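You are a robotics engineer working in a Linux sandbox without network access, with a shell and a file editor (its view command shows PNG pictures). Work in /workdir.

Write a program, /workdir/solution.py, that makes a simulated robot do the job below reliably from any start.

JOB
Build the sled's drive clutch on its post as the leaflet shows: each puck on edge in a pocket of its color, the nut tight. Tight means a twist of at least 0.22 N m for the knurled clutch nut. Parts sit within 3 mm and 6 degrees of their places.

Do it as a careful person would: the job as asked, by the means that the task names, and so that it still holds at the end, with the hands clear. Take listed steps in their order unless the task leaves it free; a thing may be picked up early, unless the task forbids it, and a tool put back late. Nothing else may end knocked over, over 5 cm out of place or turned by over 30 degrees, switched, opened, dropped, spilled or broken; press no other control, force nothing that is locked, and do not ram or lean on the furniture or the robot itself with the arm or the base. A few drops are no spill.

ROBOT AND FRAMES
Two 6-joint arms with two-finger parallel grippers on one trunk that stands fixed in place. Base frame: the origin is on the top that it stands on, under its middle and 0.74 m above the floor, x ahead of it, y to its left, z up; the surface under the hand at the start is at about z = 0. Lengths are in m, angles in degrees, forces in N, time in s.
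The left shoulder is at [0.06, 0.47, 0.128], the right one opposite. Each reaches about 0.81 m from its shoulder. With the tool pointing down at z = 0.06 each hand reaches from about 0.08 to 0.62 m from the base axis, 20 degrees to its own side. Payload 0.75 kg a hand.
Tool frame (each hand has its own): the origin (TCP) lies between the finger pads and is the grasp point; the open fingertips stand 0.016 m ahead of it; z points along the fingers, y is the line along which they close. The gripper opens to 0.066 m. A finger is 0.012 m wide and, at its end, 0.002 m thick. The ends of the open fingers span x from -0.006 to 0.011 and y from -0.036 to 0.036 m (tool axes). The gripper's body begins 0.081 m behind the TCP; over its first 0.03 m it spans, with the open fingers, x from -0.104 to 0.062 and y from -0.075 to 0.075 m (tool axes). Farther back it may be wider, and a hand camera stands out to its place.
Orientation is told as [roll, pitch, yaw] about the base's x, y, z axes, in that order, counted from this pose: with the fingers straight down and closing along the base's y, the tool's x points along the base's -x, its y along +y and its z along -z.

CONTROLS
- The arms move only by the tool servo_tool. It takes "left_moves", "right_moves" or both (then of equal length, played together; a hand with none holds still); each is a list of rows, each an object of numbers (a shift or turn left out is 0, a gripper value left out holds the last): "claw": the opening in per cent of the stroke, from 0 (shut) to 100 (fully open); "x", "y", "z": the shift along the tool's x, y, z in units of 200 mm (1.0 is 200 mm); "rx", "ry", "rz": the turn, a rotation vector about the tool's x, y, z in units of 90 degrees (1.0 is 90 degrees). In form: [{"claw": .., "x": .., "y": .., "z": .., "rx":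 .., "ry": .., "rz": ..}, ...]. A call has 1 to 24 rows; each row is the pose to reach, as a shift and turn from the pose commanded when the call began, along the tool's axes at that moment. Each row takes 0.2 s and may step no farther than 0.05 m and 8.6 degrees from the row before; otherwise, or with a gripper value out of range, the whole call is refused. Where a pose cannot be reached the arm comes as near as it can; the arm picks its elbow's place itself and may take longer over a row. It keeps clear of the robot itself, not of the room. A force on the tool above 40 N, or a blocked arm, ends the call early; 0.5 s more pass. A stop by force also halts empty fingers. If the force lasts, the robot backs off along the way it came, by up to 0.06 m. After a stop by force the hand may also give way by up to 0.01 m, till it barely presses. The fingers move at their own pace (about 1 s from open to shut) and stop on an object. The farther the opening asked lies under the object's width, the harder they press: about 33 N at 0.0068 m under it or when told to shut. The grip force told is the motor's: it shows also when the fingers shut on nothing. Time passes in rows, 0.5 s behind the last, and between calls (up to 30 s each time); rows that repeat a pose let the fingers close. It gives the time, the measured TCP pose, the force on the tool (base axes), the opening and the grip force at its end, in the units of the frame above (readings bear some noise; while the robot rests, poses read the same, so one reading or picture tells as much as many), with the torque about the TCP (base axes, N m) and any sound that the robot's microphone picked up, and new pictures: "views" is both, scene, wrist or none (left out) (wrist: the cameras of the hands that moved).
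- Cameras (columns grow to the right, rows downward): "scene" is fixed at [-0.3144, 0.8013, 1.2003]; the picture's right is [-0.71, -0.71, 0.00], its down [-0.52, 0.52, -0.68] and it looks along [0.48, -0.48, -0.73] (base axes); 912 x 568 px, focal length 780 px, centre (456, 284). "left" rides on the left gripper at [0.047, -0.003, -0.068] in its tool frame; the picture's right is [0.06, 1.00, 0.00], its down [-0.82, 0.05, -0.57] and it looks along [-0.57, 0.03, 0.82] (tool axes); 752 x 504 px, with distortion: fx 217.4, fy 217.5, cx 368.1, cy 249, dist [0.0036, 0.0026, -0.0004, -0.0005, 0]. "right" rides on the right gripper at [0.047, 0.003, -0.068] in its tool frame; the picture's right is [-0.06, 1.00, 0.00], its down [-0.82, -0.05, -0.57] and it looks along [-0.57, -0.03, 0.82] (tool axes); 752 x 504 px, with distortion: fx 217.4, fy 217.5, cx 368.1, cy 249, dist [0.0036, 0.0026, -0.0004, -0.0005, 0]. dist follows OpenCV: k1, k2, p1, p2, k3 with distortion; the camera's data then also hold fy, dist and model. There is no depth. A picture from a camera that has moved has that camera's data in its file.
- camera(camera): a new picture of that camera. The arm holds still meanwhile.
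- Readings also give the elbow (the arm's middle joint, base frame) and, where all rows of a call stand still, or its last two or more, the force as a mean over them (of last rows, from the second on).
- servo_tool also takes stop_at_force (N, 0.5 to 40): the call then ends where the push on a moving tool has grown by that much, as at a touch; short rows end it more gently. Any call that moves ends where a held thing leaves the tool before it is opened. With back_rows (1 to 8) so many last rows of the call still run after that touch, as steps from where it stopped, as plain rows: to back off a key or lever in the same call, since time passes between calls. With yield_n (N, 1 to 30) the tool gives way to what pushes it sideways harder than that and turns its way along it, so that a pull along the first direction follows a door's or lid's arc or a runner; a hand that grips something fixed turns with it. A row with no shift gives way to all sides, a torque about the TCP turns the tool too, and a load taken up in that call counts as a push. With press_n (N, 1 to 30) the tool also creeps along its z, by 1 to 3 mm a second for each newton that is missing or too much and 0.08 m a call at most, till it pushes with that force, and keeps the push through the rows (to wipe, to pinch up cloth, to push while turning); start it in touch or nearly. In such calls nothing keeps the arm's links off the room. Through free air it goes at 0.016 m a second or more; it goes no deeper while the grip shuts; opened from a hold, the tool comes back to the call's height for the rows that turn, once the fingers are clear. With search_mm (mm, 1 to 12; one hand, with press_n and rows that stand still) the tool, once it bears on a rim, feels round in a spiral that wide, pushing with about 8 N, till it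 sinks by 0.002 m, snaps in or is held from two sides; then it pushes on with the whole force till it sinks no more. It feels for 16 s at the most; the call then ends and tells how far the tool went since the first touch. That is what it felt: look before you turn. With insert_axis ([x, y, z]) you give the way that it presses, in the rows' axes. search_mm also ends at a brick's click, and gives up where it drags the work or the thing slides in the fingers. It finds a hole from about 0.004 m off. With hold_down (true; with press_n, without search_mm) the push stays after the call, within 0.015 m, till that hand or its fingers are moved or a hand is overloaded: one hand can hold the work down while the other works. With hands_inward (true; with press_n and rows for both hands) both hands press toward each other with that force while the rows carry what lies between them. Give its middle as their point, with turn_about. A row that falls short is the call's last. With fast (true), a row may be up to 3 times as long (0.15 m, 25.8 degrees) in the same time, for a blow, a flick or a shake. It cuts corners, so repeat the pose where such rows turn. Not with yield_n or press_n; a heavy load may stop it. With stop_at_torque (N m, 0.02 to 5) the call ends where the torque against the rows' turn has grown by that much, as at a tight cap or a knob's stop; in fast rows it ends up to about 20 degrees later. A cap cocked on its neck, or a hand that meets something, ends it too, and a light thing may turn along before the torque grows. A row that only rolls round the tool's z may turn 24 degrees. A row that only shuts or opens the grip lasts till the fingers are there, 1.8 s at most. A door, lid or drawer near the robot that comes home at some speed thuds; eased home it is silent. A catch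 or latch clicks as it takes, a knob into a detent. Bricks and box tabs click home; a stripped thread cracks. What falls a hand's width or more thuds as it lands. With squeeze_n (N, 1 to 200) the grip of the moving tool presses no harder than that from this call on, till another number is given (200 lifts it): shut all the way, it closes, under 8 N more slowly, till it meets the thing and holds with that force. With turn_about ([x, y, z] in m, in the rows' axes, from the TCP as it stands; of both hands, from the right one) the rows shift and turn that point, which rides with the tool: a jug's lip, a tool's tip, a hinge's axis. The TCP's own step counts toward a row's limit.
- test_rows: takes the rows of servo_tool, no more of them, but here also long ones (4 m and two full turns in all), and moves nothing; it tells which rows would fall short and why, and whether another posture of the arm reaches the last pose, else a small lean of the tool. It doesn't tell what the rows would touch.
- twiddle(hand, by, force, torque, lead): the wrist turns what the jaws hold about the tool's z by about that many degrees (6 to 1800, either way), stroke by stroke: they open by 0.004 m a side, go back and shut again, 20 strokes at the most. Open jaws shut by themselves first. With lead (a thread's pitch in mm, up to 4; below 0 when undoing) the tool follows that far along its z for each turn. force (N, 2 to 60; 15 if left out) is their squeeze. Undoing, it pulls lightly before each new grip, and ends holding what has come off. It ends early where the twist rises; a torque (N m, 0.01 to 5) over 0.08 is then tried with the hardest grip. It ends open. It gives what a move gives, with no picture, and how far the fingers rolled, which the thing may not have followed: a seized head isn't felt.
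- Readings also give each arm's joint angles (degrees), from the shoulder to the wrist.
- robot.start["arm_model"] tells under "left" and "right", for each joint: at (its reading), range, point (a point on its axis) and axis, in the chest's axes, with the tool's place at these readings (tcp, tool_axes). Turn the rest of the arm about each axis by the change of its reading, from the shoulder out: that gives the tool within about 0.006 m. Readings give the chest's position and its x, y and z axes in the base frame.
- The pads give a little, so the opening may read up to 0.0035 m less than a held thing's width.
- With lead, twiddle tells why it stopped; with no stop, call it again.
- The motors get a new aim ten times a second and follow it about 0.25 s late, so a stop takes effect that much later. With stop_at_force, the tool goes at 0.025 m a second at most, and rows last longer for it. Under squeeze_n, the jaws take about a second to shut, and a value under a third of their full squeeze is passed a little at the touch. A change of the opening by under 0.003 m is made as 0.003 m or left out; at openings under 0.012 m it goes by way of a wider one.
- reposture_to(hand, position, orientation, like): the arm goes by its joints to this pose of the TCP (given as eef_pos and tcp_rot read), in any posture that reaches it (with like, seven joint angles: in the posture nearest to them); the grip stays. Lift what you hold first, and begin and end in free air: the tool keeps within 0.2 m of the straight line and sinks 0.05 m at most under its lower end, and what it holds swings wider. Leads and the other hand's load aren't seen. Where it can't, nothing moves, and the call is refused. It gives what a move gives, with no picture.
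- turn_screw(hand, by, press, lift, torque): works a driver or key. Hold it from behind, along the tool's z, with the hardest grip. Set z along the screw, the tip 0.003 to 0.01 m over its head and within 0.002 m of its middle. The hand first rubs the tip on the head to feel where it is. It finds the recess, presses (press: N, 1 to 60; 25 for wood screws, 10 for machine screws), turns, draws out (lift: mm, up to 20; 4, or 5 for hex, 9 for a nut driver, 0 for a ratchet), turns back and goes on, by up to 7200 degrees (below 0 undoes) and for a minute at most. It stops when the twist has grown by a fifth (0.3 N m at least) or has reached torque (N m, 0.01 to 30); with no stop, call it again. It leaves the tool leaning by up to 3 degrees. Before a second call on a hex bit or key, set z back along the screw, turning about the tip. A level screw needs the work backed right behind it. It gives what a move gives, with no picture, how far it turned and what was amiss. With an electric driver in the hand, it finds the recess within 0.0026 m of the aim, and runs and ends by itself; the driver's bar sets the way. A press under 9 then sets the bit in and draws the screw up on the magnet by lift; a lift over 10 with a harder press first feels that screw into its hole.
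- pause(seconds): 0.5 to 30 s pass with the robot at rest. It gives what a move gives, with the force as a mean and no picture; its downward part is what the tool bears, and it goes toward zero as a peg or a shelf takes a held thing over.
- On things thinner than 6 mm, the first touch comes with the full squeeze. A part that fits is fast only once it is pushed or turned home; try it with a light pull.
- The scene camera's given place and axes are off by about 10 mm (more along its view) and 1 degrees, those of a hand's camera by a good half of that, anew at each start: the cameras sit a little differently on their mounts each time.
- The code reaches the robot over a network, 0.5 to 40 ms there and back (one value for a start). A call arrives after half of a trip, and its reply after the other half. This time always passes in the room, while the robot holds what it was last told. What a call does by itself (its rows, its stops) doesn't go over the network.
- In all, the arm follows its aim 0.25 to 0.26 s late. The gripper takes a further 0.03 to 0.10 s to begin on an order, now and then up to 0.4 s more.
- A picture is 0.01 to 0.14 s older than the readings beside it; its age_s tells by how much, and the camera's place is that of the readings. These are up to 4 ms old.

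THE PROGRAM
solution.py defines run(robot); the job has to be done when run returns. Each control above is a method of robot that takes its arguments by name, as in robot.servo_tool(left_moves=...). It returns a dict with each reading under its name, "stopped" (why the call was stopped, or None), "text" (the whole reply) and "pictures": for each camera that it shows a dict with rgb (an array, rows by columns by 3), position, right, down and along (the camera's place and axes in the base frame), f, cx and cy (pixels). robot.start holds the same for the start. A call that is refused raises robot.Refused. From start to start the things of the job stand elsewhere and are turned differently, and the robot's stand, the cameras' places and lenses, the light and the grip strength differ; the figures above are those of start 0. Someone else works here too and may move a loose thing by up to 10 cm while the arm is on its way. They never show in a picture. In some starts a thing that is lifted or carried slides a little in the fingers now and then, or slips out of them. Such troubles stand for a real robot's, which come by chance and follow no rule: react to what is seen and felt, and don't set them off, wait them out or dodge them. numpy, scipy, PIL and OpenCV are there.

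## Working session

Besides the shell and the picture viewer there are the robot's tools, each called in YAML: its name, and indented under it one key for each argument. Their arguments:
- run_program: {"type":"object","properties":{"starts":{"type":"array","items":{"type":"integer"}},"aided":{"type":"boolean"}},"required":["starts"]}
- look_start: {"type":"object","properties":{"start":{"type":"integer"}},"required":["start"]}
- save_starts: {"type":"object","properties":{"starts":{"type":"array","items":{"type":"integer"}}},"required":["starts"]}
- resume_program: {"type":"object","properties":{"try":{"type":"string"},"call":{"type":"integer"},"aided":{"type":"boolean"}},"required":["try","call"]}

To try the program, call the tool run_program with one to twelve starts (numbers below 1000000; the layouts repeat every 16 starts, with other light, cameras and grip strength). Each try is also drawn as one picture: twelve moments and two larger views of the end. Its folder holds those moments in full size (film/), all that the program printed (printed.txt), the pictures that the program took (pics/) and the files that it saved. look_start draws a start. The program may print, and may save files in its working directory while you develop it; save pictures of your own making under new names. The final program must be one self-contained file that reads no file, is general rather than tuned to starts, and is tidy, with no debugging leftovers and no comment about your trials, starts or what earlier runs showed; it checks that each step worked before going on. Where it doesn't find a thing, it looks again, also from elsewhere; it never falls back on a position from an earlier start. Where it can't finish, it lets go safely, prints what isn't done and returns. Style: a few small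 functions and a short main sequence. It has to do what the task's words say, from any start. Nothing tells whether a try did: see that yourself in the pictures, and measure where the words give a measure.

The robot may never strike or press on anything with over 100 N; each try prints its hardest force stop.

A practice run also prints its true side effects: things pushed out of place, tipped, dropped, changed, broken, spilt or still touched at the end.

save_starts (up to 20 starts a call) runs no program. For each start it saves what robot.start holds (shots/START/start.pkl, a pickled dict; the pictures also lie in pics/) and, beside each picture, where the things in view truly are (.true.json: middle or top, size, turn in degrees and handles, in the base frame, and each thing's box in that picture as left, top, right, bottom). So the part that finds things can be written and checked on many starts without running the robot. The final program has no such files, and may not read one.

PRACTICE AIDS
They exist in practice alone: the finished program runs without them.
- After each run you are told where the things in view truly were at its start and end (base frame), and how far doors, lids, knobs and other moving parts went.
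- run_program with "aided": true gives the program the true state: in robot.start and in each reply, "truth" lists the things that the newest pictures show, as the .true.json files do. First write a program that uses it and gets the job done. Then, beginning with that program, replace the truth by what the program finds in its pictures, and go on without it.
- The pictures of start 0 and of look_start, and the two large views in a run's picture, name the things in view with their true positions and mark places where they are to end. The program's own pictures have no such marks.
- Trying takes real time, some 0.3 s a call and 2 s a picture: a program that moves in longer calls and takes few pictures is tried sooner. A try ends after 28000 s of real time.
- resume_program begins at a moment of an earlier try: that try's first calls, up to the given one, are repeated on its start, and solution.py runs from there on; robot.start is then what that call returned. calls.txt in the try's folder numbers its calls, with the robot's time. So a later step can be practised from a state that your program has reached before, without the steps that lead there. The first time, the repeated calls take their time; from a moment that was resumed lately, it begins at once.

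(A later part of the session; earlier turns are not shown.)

```bash
cd /workdir && wc -l dev/src/*.py && cat dev/src/10_parts.py dev/src/20_view.py dev/src/25_find.py
```

```text
  172 dev/src/10_parts.py
  186 dev/src/20_view.py
  209 dev/src/25_find.py
  252 dev/src/30_arm.py
  245 dev/src/40_bench.py
  232 dev/src/50_handle.py
  294 dev/src/60_build.py
 1590 total
"""Builds the sled's drive clutch on its post, in the order of the leaflet.

Every part is a solid of revolution, so it is found and measured by fitting its outline to the edges in a
hand camera's picture. The same fits correct the arms' readings. The left hand does the building; the
right hand brings over what lies beyond the left one's reach.
Poses are 4 x 4 matrices in the base frame. A hand's pose is that of the point between its fingertips,
a part's pose that of the middle of its underside, with z along its axis.
"""
from contextlib import suppress
from copy import copy
from functools import partial
from itertools import product

import cv2
import numpy as np
from scipy.optimize import least_squares
from scipy.spatial.transform import Rotation

MM = 0.001
DEG = np.pi / 180
UP = np.array([0.0, 0.0, 1.0])
norm, inv = np.linalg.norm, np.linalg.inv


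class Trouble(Exception):
    """The job can't be finished."""


class Mishap(Exception):
    """A step went wrong and may be tried again."""


def pose(position=(0, 0, 0), turn=(0, 0, 0)):
    matrix = np.eye(4)
    matrix[:3, :3] = cv2.Rodrigues(np.array(turn, float))[0]
    matrix[:3, 3] = position
    return matrix


def about(axis, angle):
    return pose(turn=np.eye(3)[axis] * angle)


def carry(matrix, points):
    return np.asarray(points) @ matrix[:3, :3].T + matrix[:3, 3]


def turn_of(matrix):
    return Rotation.from_matrix(matrix[:3, :3]).as_rotvec()


def raised(matrix, height):
    return pose(UP * height) @ matrix


def angle_between(a, b):
    return np.arctan2(norm(np.cross(a, b)), np.dot(a, b))


def circle(radius, height, angles):
    return np.stack(np.broadcast_arrays(radius * np.cos(angles), radius * np.sin(angles), height), -1)


# ---------------------------------------------------------------- the parts

class Part:
    """A solid of revolution. Its profile lists (radius, height) in mm: outward, up, then inward."""

    def __init__(self, name, colour, profile, face, grip=None):
        self.name, self.colour = name, colour
        self.profile = np.array(profile, float) * MM
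        self.radius, self.height = self.profile.max(0)
        self.middle = (self.profile[:, 1].min() + self.height) / 2
        self.reversible, self.wide = len(profile) == 4 or colour in (RED, BLUE), self.radius > 0.05
        self.face = np.array(face, float) * MM    # inner radius, outer radius and height of its telling face
        self.width, self.depth = np.array(grip or (0, 0)) * MM   # of the grip; depth is from the top
        widest = self.profile[self.profile[:, 0] == self.radius].mean(0) * (2, 1)
        self.girth, self.waist = (self.width, self.height - self.depth / 2) if self.wide else widest   # grip if askew
        solid = np.zeros((680, 320), np.uint8)       # its cross-section, in quarters of a millimetre
        cv2.fillPoly(solid, [np.round(self.profile / MM * 4).astype(np.int32) + (2, 40)], 1)
        solid[:, :2] = solid[:, 2:3]
        self.solid = cv2.erode(solid, np.ones((3, 3), np.uint8)) > 0

    def tilt(self, rise):
        """How far it is tipped when its axis has this upward share: rings belong upright, pucks on edge."""
        rise = np.clip(rise, -1, 1)
        return abs(np.arcsin(rise)) if self in PUCKS else np.arccos(abs(rise) if self.reversible else rise)

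    def contains(self, points):
        row = np.clip(points[..., 2] * 4 / MM + 40.5, 0, 679).astype(int)
        column = np.clip(np.hypot(points[..., 0], points[..., 1]) * 4 / MM + 2.5, 0, 319).astype(int)
        return self.solid[row, column]

    def hides(self, points, eye):
        """Which of these points (in its own frame) the part hides from the eye."""
        way = (eye - points) / norm(eye - points, axis=1, keepdims=True)
        middle, size = UP * self.middle, np.hypot(self.radius, self.height - self.middle)
        along = ((middle - points) * way).sum(1, keepdims=True)
        near = norm(points + along * way - middle, axis=1) < size
        steps = np.maximum(along[near] + np.linspace(-size, size, 100), 0.8 * MM)
        near[near] = self.contains(points[near, None] + way[near, None] * steps[..., None]).any(1)
        return near

    def outline(self, eye):
        """Points and directions of the rims and flanks that the eye sees, all in the part's frame."""
        points, ways = [], []
        bearing, distance = np.arctan2(eye[1], eye[0]), np.hypot(eye[0], eye[1])
        for (r, h), (r_next, h_next) in zip(self.profile, np.roll(self.profile, -1, 0)):
            if r > 0:
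                angles = np.linspace(0, 2 * np.pi, int(20 + r / MM), endpoint=False)
                points.append(circle(r, h, angles))
                ways.append(circle(1, 0, angles + np.pi / 2))
            if r == r_next and h_next - h > 6 * MM and distance > r > 0:
                for side in (-1, 1):
                    heights = np.linspace(h, h_next, int(6 + (h_next - h) / MM / 4))[1:-1]
                    points.append(circle(r, heights, bearing + side * np.arccos(r / distance)))
                    ways.append(np.tile(UP, (len(heights), 1)))
        points, ways = np.vstack(points), np.vstack(ways)
        seen = ~self.hides(points, eye)
        return points[seen], ways[seen]


def tube(bore, radius, low, high):
    return [(bore, low), (radius, low), (radius, high), (bore, high)]


RED, BLUE, TEAL, GREY, WARM, OTHER = range(6)
POST = Part("post", GREY, [(0, 22.6), (75, 22.6), (12.5, 35.5), (12.5, 129.7), (10.5, 131.8), (5.6, 131.8),
                           (5.6, 152), (5, 153), (0, 153)], (25, 75, 22.6))
BUSHING = Part("bronze bushing", WARM, [(13, 0), (18, 0), (18, 22), (13.8, 22)], (13.8, 18, 22), (36, 10))
WHITE_WASHER = Part("white thrust washer", GREY, tube(12.9, 22, 0.7, 3.3), (12.9, 22, 3.3), (44, 7))
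SHEAVE = Part("sliding sheave", GREY, [(13, 0), (20, 0), (75, 12), (75, 52), (72.3, 52), (72.3, 17), (19, 17),
                                       (19, 49), (17.7, 51), (14, 51)], (72, 75, 52), (38, 18))
SEAT = Part("black spring seat", GREY, tube(20, 27, 0.7, 3.3), (20, 27, 3.3), (54, 7))
SPRING = Part("clutch spring", WARM, tube(21.5, 25.5, 1.5, 22.5), (21.5, 25.5, 22.5), (51, 11))
PUCK_PROFILE = [(0, -8), (8, -8), (14, -8), (14, 8), (8, 8), (0, 8)]       # with the rims of its core
RED_PUCK = Part("red puck", RED, PUCK_PROFILE, (8, 14, 8), (16, 12))
BLUE_PUCK = Part("blue puck", BLUE, PUCK_PROFILE, (8, 14, 8), (16, 12))
COLLAR = Part("stepped collar", GREY, [(13, 0), (26, 0), (26, 3.6), (17, 3.6), (17, 17.3), (15.8, 18.5), (13, 18.5)],
              (17, 26, 3.6), (34, 10))
COVER = Part("clutch cover", WARM, [(18, 0), (75, 0), (75, 2.4), (64.4, 4.2), (26, 4), (26, 15.5), (17.8, 15.5)],
             (26, 75, 2.4), (52, 9))
STEEL_WASHER = Part("steel washer", GREY, tube(6.8, 22, 0.7, 3.3), (6.8, 22, 3.3), (44, 7))
NUT = Part("clutch nut", GREY, [(6.3, 0), (13.7, 0), (13.7, 4.5), (18.8, 4.5), (18.8, 16), (6.3, 16)],
           (6.3, 18.8, 16), (38, 10))
PUCKS = (RED_PUCK, BLUE_PUCK)
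THIN_RINGS = (WHITE_WASHER, SEAT, STEEL_WASHER)
RINGS = (POST, SHEAVE, COVER, BUSHING, WHITE_WASHER, SEAT, SPRING, COLLAR, STEEL_WASHER, NUT)
POCKET = np.array([(29.3, -11.65, 16.5), (65.5, 11.65, 28.6)]) * MM    # a box in the sheave; red ones at 0, 120, 240 deg
PUCK_ORBIT = 46.5 * MM


def box_outline(corners, eye):
    """Points and directions of the edges that bound a box as the eye sees it."""
    points, ways, facing = [], [], np.array([eye < corners[0], eye > corners[1]])
    for axis, i, j in np.ndindex(3, 2, 2):
        b, c = (axis + 1) % 3, (axis + 2) % 3
        if facing[i, b] != facing[j, c]:
            edge = np.linspace(*corners, 3 + int(np.ptp(corners[:, axis]) / (2 * MM)))[1:-1]
            edge[:, b], edge[:, c] = corners[i, b], corners[j, c]
            points.append(edge)
            ways.append(np.tile(np.eye(3)[axis], (len(edge), 1)))
    return np.vstack(points), np.vstack(ways)


def joined(pieces):
    """One outline from several, each given with its pose."""
    def outline(eye):
        edges = [(place, *piece(carry(inv(place), eye))) for piece, place in pieces]
        return (np.vstack([carry(place, points) for place, points, _ in edges]),
                np.vstack([ways @ place[:3, :3].T for place, _, ways in edges]))
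    return outline


# ---------------------------------------------------------------- seeing

FINGER = np.array([(11.3, 18.4, -36), (5.1, 0, 0), (-5.1, 0, 0), (-18.7, 3.75, -36)]) * MM   # outline of a tip
FINGER_ROOT = np.array([(-33, 7.7, -74), (-33, 90, -74), (24, 90, -62), (27, 6, -62), (15, 6, -50)]) * MM


def finger_points(points, opening, side):
    return (points + (0, opening / 2, 0)) * (1, side, 1)


class View:
    """A hand camera's picture, with the place from which it was taken."""

    def __init__(self, picture, camera, hand, opening, grey=None):
        self.camera, self.hand, self.opening, self.grey = camera, hand, opening, grey
        self.focal = np.array([picture["f"], picture.get("fy", picture["f"])])
        self.centre = np.array([picture["cx"], picture["cy"]])
        self.dist = np.array(picture.get("dist", np.zeros(5)), float)
        self.show(cv2.GaussianBlur(np.float32(picture["rgb"]), (0, 0), 0.7))
        self.clear = np.zeros(self.image.shape[:2], np.float32)
        self.clear[3:-3, 3:-3] = 1

    def show(self, image):
        self.image, self.tinted = image, {}
        self.slopes = [cv2.Sobel(image, -1, *order, ksize=1) / 2 for order in ((1, 0), (0, 1))]
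        self.light = cv2.GaussianBlur(image.mean(2), (0, 0), 1.5)[..., None] + 30

    def showing(self, part):
        """The view in which this part's edges show best: for a puck, one in which all but its colour is blank."""
        if part in PUCKS and part not in self.tinted:
            red, green, blue = np.moveaxis(self.image / self.grey, 2, 0)
            tint = np.minimum(red - 2.6 * green + 1.6 * blue, 3 * (red - blue) * (1 if part.colour == RED else -1))
            self.tinted[part] = copy(self)
            self.tinted[part].show(np.dstack([np.float32(120 + 100 * np.maximum(tint, 0))] * 3))
        return self.tinted.get(part, self)

    def mask(self, corners):
        """Leaves what lies within these corners out of all searches and fits."""
        hull = cv2.convexHull(np.int32(self.project(corners.reshape(-1, 3))))
        cv2.fillPoly(self.clear, [hull], 0)
        cv2.polylines(self.clear, [hull], True, 0, 5)

    def mask_fingers(self):
        for side in (-1, 1):
            tip = finger_points(FINGER, self.opening, side)
            root = finger_points(FINGER_ROOT, self.opening, side)
            self.mask(carry(self.hand, np.vstack([tip, root[:1], tip[1] + 1.8 * (tip[0] - tip[1])])))
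            self.mask(carry(self.hand, root))

    @property
    def eye(self):
        return self.camera[:3, 3]

    def project(self, points):
        local = (points - self.eye) @ self.camera[:3, :3]
        depth = np.maximum(local[..., 2], 1e-3)
        x, y = np.clip(local[..., 0] / depth, -4, 4), np.clip(local[..., 1] / depth, -4, 4)
        k1, k2, p1, p2, k3 = self.dist
        r2 = np.minimum(x * x + y * y, 6)
        grow = 1 + r2 * (k1 + r2 * (k2 + r2 * k3))
        bent = [x * grow + 2 * p1 * x * y + p2 * (r2 + 2 * x * x), y * grow + p1 * (r2 + 2 * y * y) + 2 * p2 * x * y]
        return np.stack(bent, -1) * self.focal + self.centre

    def colours(self, points):
        """At these points: the kind of colour (-1 where hidden) and whether it is as bright as paper."""
        pixels = self.project(points)
        colour = sample(self.image, pixels)
        level = np.log((colour + 12) / (self.grey + 12))
        red, blue = level[..., 0] - level[..., 1], level[..., 2] - level[..., 1]
        black = colour.mean(-1) < 0.2 * self.grey.mean()
        kind = np.select([sample(self.clear, pixels) < 0.99, (red > 0.45) & (red + 1.6 * blue > 0.2),
                          (blue > 0.25) & (blue - red > 0.6), (red < -0.14) & (blue < 0.03),
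                          black | (np.hypot(red, blue) < 0.22), blue < -0.1], [-1, RED, BLUE, TEAL, GREY, WARM], OTHER)
        return kind, (kind == GREY) & (colour.mean(-1) > 0.5 * (255 + self.grey.mean()))

    def normals(self, points, ways):
        """Where edges show in the picture, and the directions across them."""
        pixels = self.project(points)
        along = self.project(points + 1e-4 * ways) - pixels
        return pixels, along[..., ::-1] * (1, -1) / (norm(along, axis=-1, keepdims=True) + 1e-12)

    def edge_strength(self, pixels, normals):
        """The step in colour across each normal, and the same as a share of the brightness."""
        gx, gy = (sample(slope, pixels) for slope in self.slopes)
        nx, ny = normals[..., :1], normals[..., 1:]
        across, along = norm(gx * nx + gy * ny, axis=-1), norm(gx * ny - gy * nx, axis=-1)
        return across, np.maximum(across - along, 0) / np.maximum(sample(self.light, pixels), 30)

    def find_edges(self, points, ways, reach):
        """For each model edge, the likeliest picture edge within reach (pixels), and how clear it is."""
        pixels, normals = self.normals(points, ways)
        steps = np.linspace(-reach, reach, int(8 * reach) + 1)
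        trail = pixels[:, None] + steps[:, None] * normals[:, None]
        step, share = self.edge_strength(trail, normals[:, None])
        peak = np.zeros(step.shape, bool)
        peak[:, 1:-1] = (step[:, 1:-1] >= step[:, :-2]) & (step[:, 1:-1] > step[:, 2:])
        clearness = peak * share ** 2 / (share ** 2 + 0.04 ** 2) * (sample(self.clear, trail) > 0.99)
        best = (clearness * share ** 0.3 * np.exp(-0.7 * (steps / reach) ** 2)).argmax(1)
        rows = np.arange(len(points))
        around = np.stack([step[rows, np.clip(best + k, 0, len(steps) - 1)] for k in (-3, 0, 3)])
        bend = np.minimum(around[0] - 2 * around[1] + around[2], -1e-3)
        shift = steps[best] + np.clip(0.375 * (around[0] - around[2]) / bend, -0.5, 0.5)
        found = pixels + shift[:, None] * normals
        ahead, behind = (sample(self.image, found + k * normals).mean(1) for k in (2, -2))
        glare = 0.3 * (ahead - behind) / (ahead + behind + 10)     # the bright side of an edge bleeds outward
        return found + glare[:, None] * normals, normals, clearness[rows, best]


def sample(image, pixels):
    flat = np.float32(pixels).reshape(len(pixels), -1, 2)
    values = cv2.remap(image, flat[..., 0], flat[..., 1], cv2.INTER_LINEAR)
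    return values.reshape(pixels.shape[:-1] + values.shape[2:])


def hidden(view, points, covers):
    """Which of these points the covering (part, pose) pairs hide."""
    return np.any([part.hides(carry(inv(place), points), carry(inv(place), view.eye)) for part, place in covers], 0)


def visible_edges(view, outline, place, covers=()):
    """The outline's edges (own frame) that neither the fingers nor the covers hide."""
    points, ways = outline(carry(inv(place), view.eye))
    seen = (sample(view.clear, view.project(carry(place, points))) > 0.99) & ~hidden(view, carry(place, points), covers)
    return points[seen], ways[seen]


def fit(view, outline, guess, frame, spread, shift=(0, 0, 0), covers=()):
    """Moves an outline onto the picture's edges, from the shifted guess; gives its pose and the share that matches.

    spread tells how far the guess may be off: three shifts and three turns, along and about the frame's axes.
    """
    state, spread = np.r_[shift @ frame[:3, :3], 0, 0, 0], np.array(spread, float)

    def placed(x):
        return frame @ pose(x[:3], x[3:]) @ inv(frame) @ guess

    for reach in (4, 2.5, 1.5, 1.5):
        points, ways = visible_edges(view, outline, placed(state), covers)
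        if len(points) < 12:
            return placed(state), 0.0
        found, normals, weight = view.find_edges(carry(placed(state), points), ways @ placed(state)[:3, :3].T, reach)

        def gaps(x):
            return ((view.project(carry(placed(x), points)) - found) * normals).sum(1)

        gap = gaps(state)
        slope = np.stack([(gaps(state + 1e-5 * unit) - gap) / 1e-5 for unit in np.eye(6)], 1)
        change = np.zeros(6)
        for _ in range(5):
            trust = weight / (1 + ((gap + slope @ change) / (0.3 * reach)) ** 2) * 200 / len(points)
            change = -np.linalg.solve(slope.T * trust @ slope + np.diag(spread ** -2),
                                      slope.T * trust @ gap + state / spread ** 2)
        state = state + change
    return placed(state), float(np.mean(weight * np.exp(-(gaps(state) / 0.9) ** 2)))


def best_shift(view, outline, place, shifts, covers=(), toll=0.0):
    """The one among these shifts of a pose (base axes) at which the outline meets the most edges, and how many."""
    points, ways = visible_edges(view, outline, place, covers)
    if len(points) < 12:
        return np.zeros(3), 0.0
    keep = slice(None, None, 1 + len(points) // 130)
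    points, ways = carry(place, points[keep]), ways[keep] @ place[:3, :3].T
    pixels = view.project(points + shifts[:, None])
    share = view.edge_strength(pixels, view.normals(points, ways)[1])[1]
    score = (share / (share + 0.05) * sample(view.clear, pixels)).mean(1)
    return shifts[np.argmax(score * (1 - toll * norm(shifts, axis=1)))], score.max()


def grid(*axes):
    """All points of a grid; each axis is given as (half its length, its step)."""
    ticks = [step * np.arange(-round(half / step), round(half / step) + 1) for half, step in axes]
    return np.stack(np.meshgrid(*ticks, indexing="ij"), -1).reshape(-1, len(axes))


def finger_outline(opening):
    shares = np.linspace(0.08, 0.92, 14)[:, None]
    points, ways = [], []
    for side in (-1, 1):
        corners = finger_points(FINGER, opening, side)
        for a, b, at in zip(corners, corners[1:], (shares, shares[2:-2], shares)):
            points.append(a + at * (b - a))
            ways.append(np.tile(b - a, (len(at), 1)) / norm(b - a))
    return lambda eye: (np.vstack(points), np.vstack(ways))


# ---------------------------------------------------------------- finding things

RAIL_TOP, PUCK_AXIS = 14 * MM, 19 * MM       # heights at which the thin rings and the pucks are laid out
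TURNS = np.linspace(0, 2 * np.pi, 36, endpoint=False)


class Thing:
    """A part and where it is."""

    def __init__(self, part, place, match=0.0):
        self.part, self.place, self.match = part, place, match

    @property
    def middle(self):
        return carry(self.place, UP * self.part.middle)

    @property
    def spot(self):
        return self.middle * (1, 1, 0)

    @property
    def face(self):
        return carry(self.place, circle(self.part.face[:2] @ (0.6, 0.4), self.part.face[2], TURNS))

    @property
    def rims(self):
        return carry(self.place, circle(*self.part.profile.T[..., None], TURNS))

    @property
    def heights(self):
        """Of its lowest and its highest point."""
        heights = self.rims[..., 2]
        return heights.min(), heights.max()

    @property
    def askew(self):
        return self.part.tilt(self.place[2, 2]) > (25 if self.part in PUCKS else 8) * DEG

    @property
    def width(self):
        return self.part.girth if self.askew else self.part.width

    def overlaps(self, other):
        return norm(self.spot - other.spot) < 0.75 * (self.part.radius + other.part.radius)


def lying(part, point, tip, yaw):
    """The pose of a part that is tipped toward a direction and has its lowest point at this point's height."""
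    thing = Thing(part, about(2, yaw * DEG) @ about(1, tip * DEG))
    return pose(point - thing.spot - UP * thing.heights[0]) @ thing.place


def resting_poses(part, point):
    """How a part may lie after a fall: level, leaning on something, on its side or upside down."""
    tips = (0, 15) if part.wide else (0, 22, 45, 67, 90) + (158, 180) * (not part.reversible)
    steps = {0: 360, 90: 30, 180: 360}
    return [lying(part, point, tip, yaw) for tip in tips
            for yaw in range(0, 180 if tip == 90 and part.reversible else 360, steps.get(tip, 45))]


def cells_around(middle, half, step):
    ticks = np.arange(-half, half, step)
    return np.stack(np.broadcast_arrays(middle[0] + ticks[:, None], middle[1] + ticks, middle[2]), -1)


def peaks(cells, score, least, count):
    found = (score == cv2.dilate(score, np.ones((11, 11)))) & (score > least)
    return cells[found][np.argsort(-score[found])[:count]]


def ring_guesses(view, part, middle):
    """Poses at which the picture, seen from above, has rims like those of the part's face."""
    step, height = part.radius / 12, RAIL_TOP * (part in THIN_RINGS)
    cells = cells_around(middle + UP * (height + part.face[2]), 0.34, step)
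    pixels = view.project(cells)
    image = cv2.GaussianBlur(sample(view.image, pixels), (0, 0), 0.7)
    slope = np.gradient(image, axis=0) + 1j * np.gradient(image, axis=1)
    clear = cv2.erode(np.uint8(sample(view.clear, pixels) > 0.99), np.ones((3, 3)))
    edges = clear * (slope ** 2).sum(2) / ((abs(slope) ** 2).sum(2) + (0.06 * (image.mean(2) + 30)) ** 2)
    x, y = np.mgrid[-15:16, -15:16]
    rims = sum(np.exp(-(np.hypot(x, y) - r / step) ** 2 / 1.5) for r in part.face[:2])
    rims = rims / rims.sum() * np.exp(2j * np.arctan2(y, x))
    score = cv2.filter2D(edges.real.copy(), -1, rims.real) + cv2.filter2D(edges.imag.copy(), -1, rims.imag)
    return [pose(cell - UP * part.face[2]) for cell in peaks(cells, score, 0.18, 5)]


def likeliest(view, part, places, doubt, covers=()):
    """These poses, each shifted to where it meets the most edges, as things; the best first."""
    step = 1.5 * norm(places[0][:3, 3] - view.eye) / view.focal[0]
    shifts, things = grid((doubt, step), (doubt, step), (0, 1)), []
    for place in places:
        shift, score = best_shift(view.showing(part), part.outline, place, shifts, covers)
        things.append(Thing(part, pose(shift) @ place, score))
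    return sorted(things, key=lambda thing: -thing.match)


def puck_guesses(view, part, middle):
    """Poses, on edge or flat, for the patches that have a puck's colour."""
    cells = cells_around(middle + UP * PUCK_AXIS, 0.34, 3 * MM)
    share = cv2.GaussianBlur(np.float32(view.colours(cells)[0] == part.colour), (0, 0), 3)
    guesses = []
    for cell in peaks(cells, share, 0.35, 9):
        places = [lying(part, cell - UP * part.radius, 90, yaw) for yaw in range(0, 180, 30)]
        guesses.append(likeliest(view, part, places + [lying(part, cell * (1, 1, 0), 0, 0)], 12 * MM)[0].place)
    return guesses


def colour_share(view, thing, covers=()):
    """How much of its face shows in its own colour; pucks are seen by their colour anyway."""
    kinds = view.colours(thing.face)[0]
    kinds = kinds[(kinds >= 0) & ~hidden(view, thing.face, covers)]
    return 1.0 if thing.part in PUCKS else np.sum(kinds == thing.part.colour) / max(1, len(kinds))


def is_side_on(view, thing):
    """Whether a ring is seen from its side, so that any straight edge would pass for its rims."""
    return thing.part in RINGS and abs(np.cos(angle_between(thing.place[:3, 2], thing.middle - view.eye))) < 0.35


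def merit(view, thing, covers=()):
    """The match, less what speaks against it. A slanted thin ring looks much like a level one."""
    side_on = thing.askew and is_side_on(view, thing)
    slanted = thing.askew and thing.part in THIN_RINGS
    buried = sum(np.mean(part.contains(carry(inv(place), thing.face))) for part, place in covers) > 0.2
    discoloured = colour_share(view, thing, covers) < 0.4
    return thing.match - 0.25 * side_on * (1 + slanted) - 0.12 * slanted - 0.3 * buried - 0.15 * discoloured


def is_plausible(view, thing):
    """Whether it is near and mostly in view, has its colour, and has the table around it and not a leaflet."""
    part, place = thing.part, thing.place
    shown = len(visible_edges(view, part.outline, place)[0]) / len(part.outline(carry(inv(place), view.eye))[0])
    around, paper = view.colours(thing.spot + circle(part.radius + np.array([[0.012], [0.02], [0.03]]), 0, TURNS))
    seen = max(1, np.sum(around >= 0))
    return (merit(view, thing) > 0.33 and shown > 0.5 and norm(thing.spot - view.eye) < 0.46 + part.radius
            and colour_share(view, thing) > 0.4 and np.sum(around == GREY) > 0.15 * seen and np.sum(paper) < 0.5 * seen)


def measure(view, part, guess, doubt, rise, covers=()):
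    """Searches around a guess that may be off by the doubt, and by the rise in height; then fits the outline."""
    view, thing = view.showing(part), Thing(part, guess)
    step = max(1.3 * norm(thing.middle - view.eye) / view.focal[0], doubt / 16)
    shifts = grid((doubt, step), (doubt, step), (min(rise, doubt), 3 * step))
    tipping = 10 * DEG if 0.1 < abs(guess[2, 2]) < 0.99 else 2 * rise
    return Thing(part, *fit(view, part.outline, guess, pose(thing.middle), [0.02, 0.02, rise / 3, tipping, tipping, 0.2],
                            best_shift(view, part.outline, guess, shifts, covers)[0], covers))


def identify(view, part, points, doubt, covers=()):
    """The best fit of a part that may lie in any way near one of these points."""
    places = [place for point in points for place in resting_poses(part, point)]
    rank = partial(merit, view, covers=covers)
    guesses = sorted(likeliest(view, part, places, doubt, covers), key=rank)[-8:]
    return max((measure(view, part, guess.place, 3 * MM, 0.012, covers) for guess in guesses), key=rank)


def middle_of(view):
    return (view.eye - 0.08 * view.hand[:3, 0]) * (1, 1, 0)


def find_parts(view, parts, rise):
    """The parts that a view shows lying in the usual way. Where several would fit one spot, the best fit counts."""
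    found = [measure(view, part, guess, 0.3 * part.radius, rise) for part in parts
             for guess in (puck_guesses if part in PUCKS else ring_guesses)(view, part, middle_of(view))]
    return without_rivals([thing for thing in found if is_plausible(view, thing)])


def find_fallen(view, part, known):
    """A slow search for a part that may lie in any way, on the table between the known obstacles."""
    def is_free(spot, margin):
        return clearance(spot[None] - UP, known) > margin
    spots = [spot for spot in middle_of(view) + grid((0.2, 0.04), (0.2, 0.04), (0, 1)) if is_free(spot, -0.015)]
    busy = [spot for spot in spots if likeliest(view, part, [lying(part, spot, 0, 0)], 0.02)[0].match > 0.2]
    found = [identify(view, part, [spot], 0.021) for spot in busy]
    return [thing for thing in found
            if thing.match > 0.47 and is_free(thing.spot, 0) and is_plausible(view, thing) and not is_side_on(view, thing)]


def without_rivals(things):
    kept = []
    for thing in sorted(things, key=lambda thing: (thing.part.wide, thing.match), reverse=True):
        if not any(thing.overlaps(other) for other in kept):
            kept.append(thing)
    return kept


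def leaflet_feet(kind, light, grey):
    """Long straight steps from the table's grey up to a brighter grey beyond it, in a picture seen from above."""
    before, beyond = np.roll(light, 1, 0), np.roll(light, -1, 0)
    step = (beyond > 1.08 * before) & (beyond > grey) & (np.roll(kind, 2, 0) == GREY) & (np.roll(kind, -1, 0) == GREY)
    return cv2.morphologyEx(cv2.dilate(np.uint8(step), np.ones((3, 1))), cv2.MORPH_OPEN, np.ones((1, 25)))


def map_table(views):
    """The cells of the table that are the foot of a leaflet, teal (the idler's parts) and wood (rack and rail)."""
    cells = cells_around(np.array([0.4, 0, 0]), 0.8, 4 * MM)[100:290]
    votes, total = np.zeros((3,) + cells.shape[:2]), 1e-9
    for view in views:
        kind = view.colours(cells)[0]
        foot = leaflet_feet(kind, sample(view.image, view.project(cells)).mean(2), view.grey.mean())
        weight = cv2.erode(np.uint8(kind >= 0), np.ones((7, 7))) / norm(cells - view.eye, axis=2) ** 4
        votes, total = votes + weight * np.stack([foot, kind == TEAL, kind == WARM]), total + weight
    foot, teal, wood = votes / total > 0.3
    _, labels, sizes, _ = cv2.connectedComponentsWithStats(cv2.dilate(np.uint8(foot), np.ones((3, 9))))
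    foot &= sizes[labels, cv2.CC_STAT_WIDTH] > 60
    teal = cv2.morphologyEx(np.uint8(teal), cv2.MORPH_OPEN, np.ones((3, 3))) > 0
    return [cells[::3, ::3][found[::3, ::3]] for found in (foot, teal, wood)]
```

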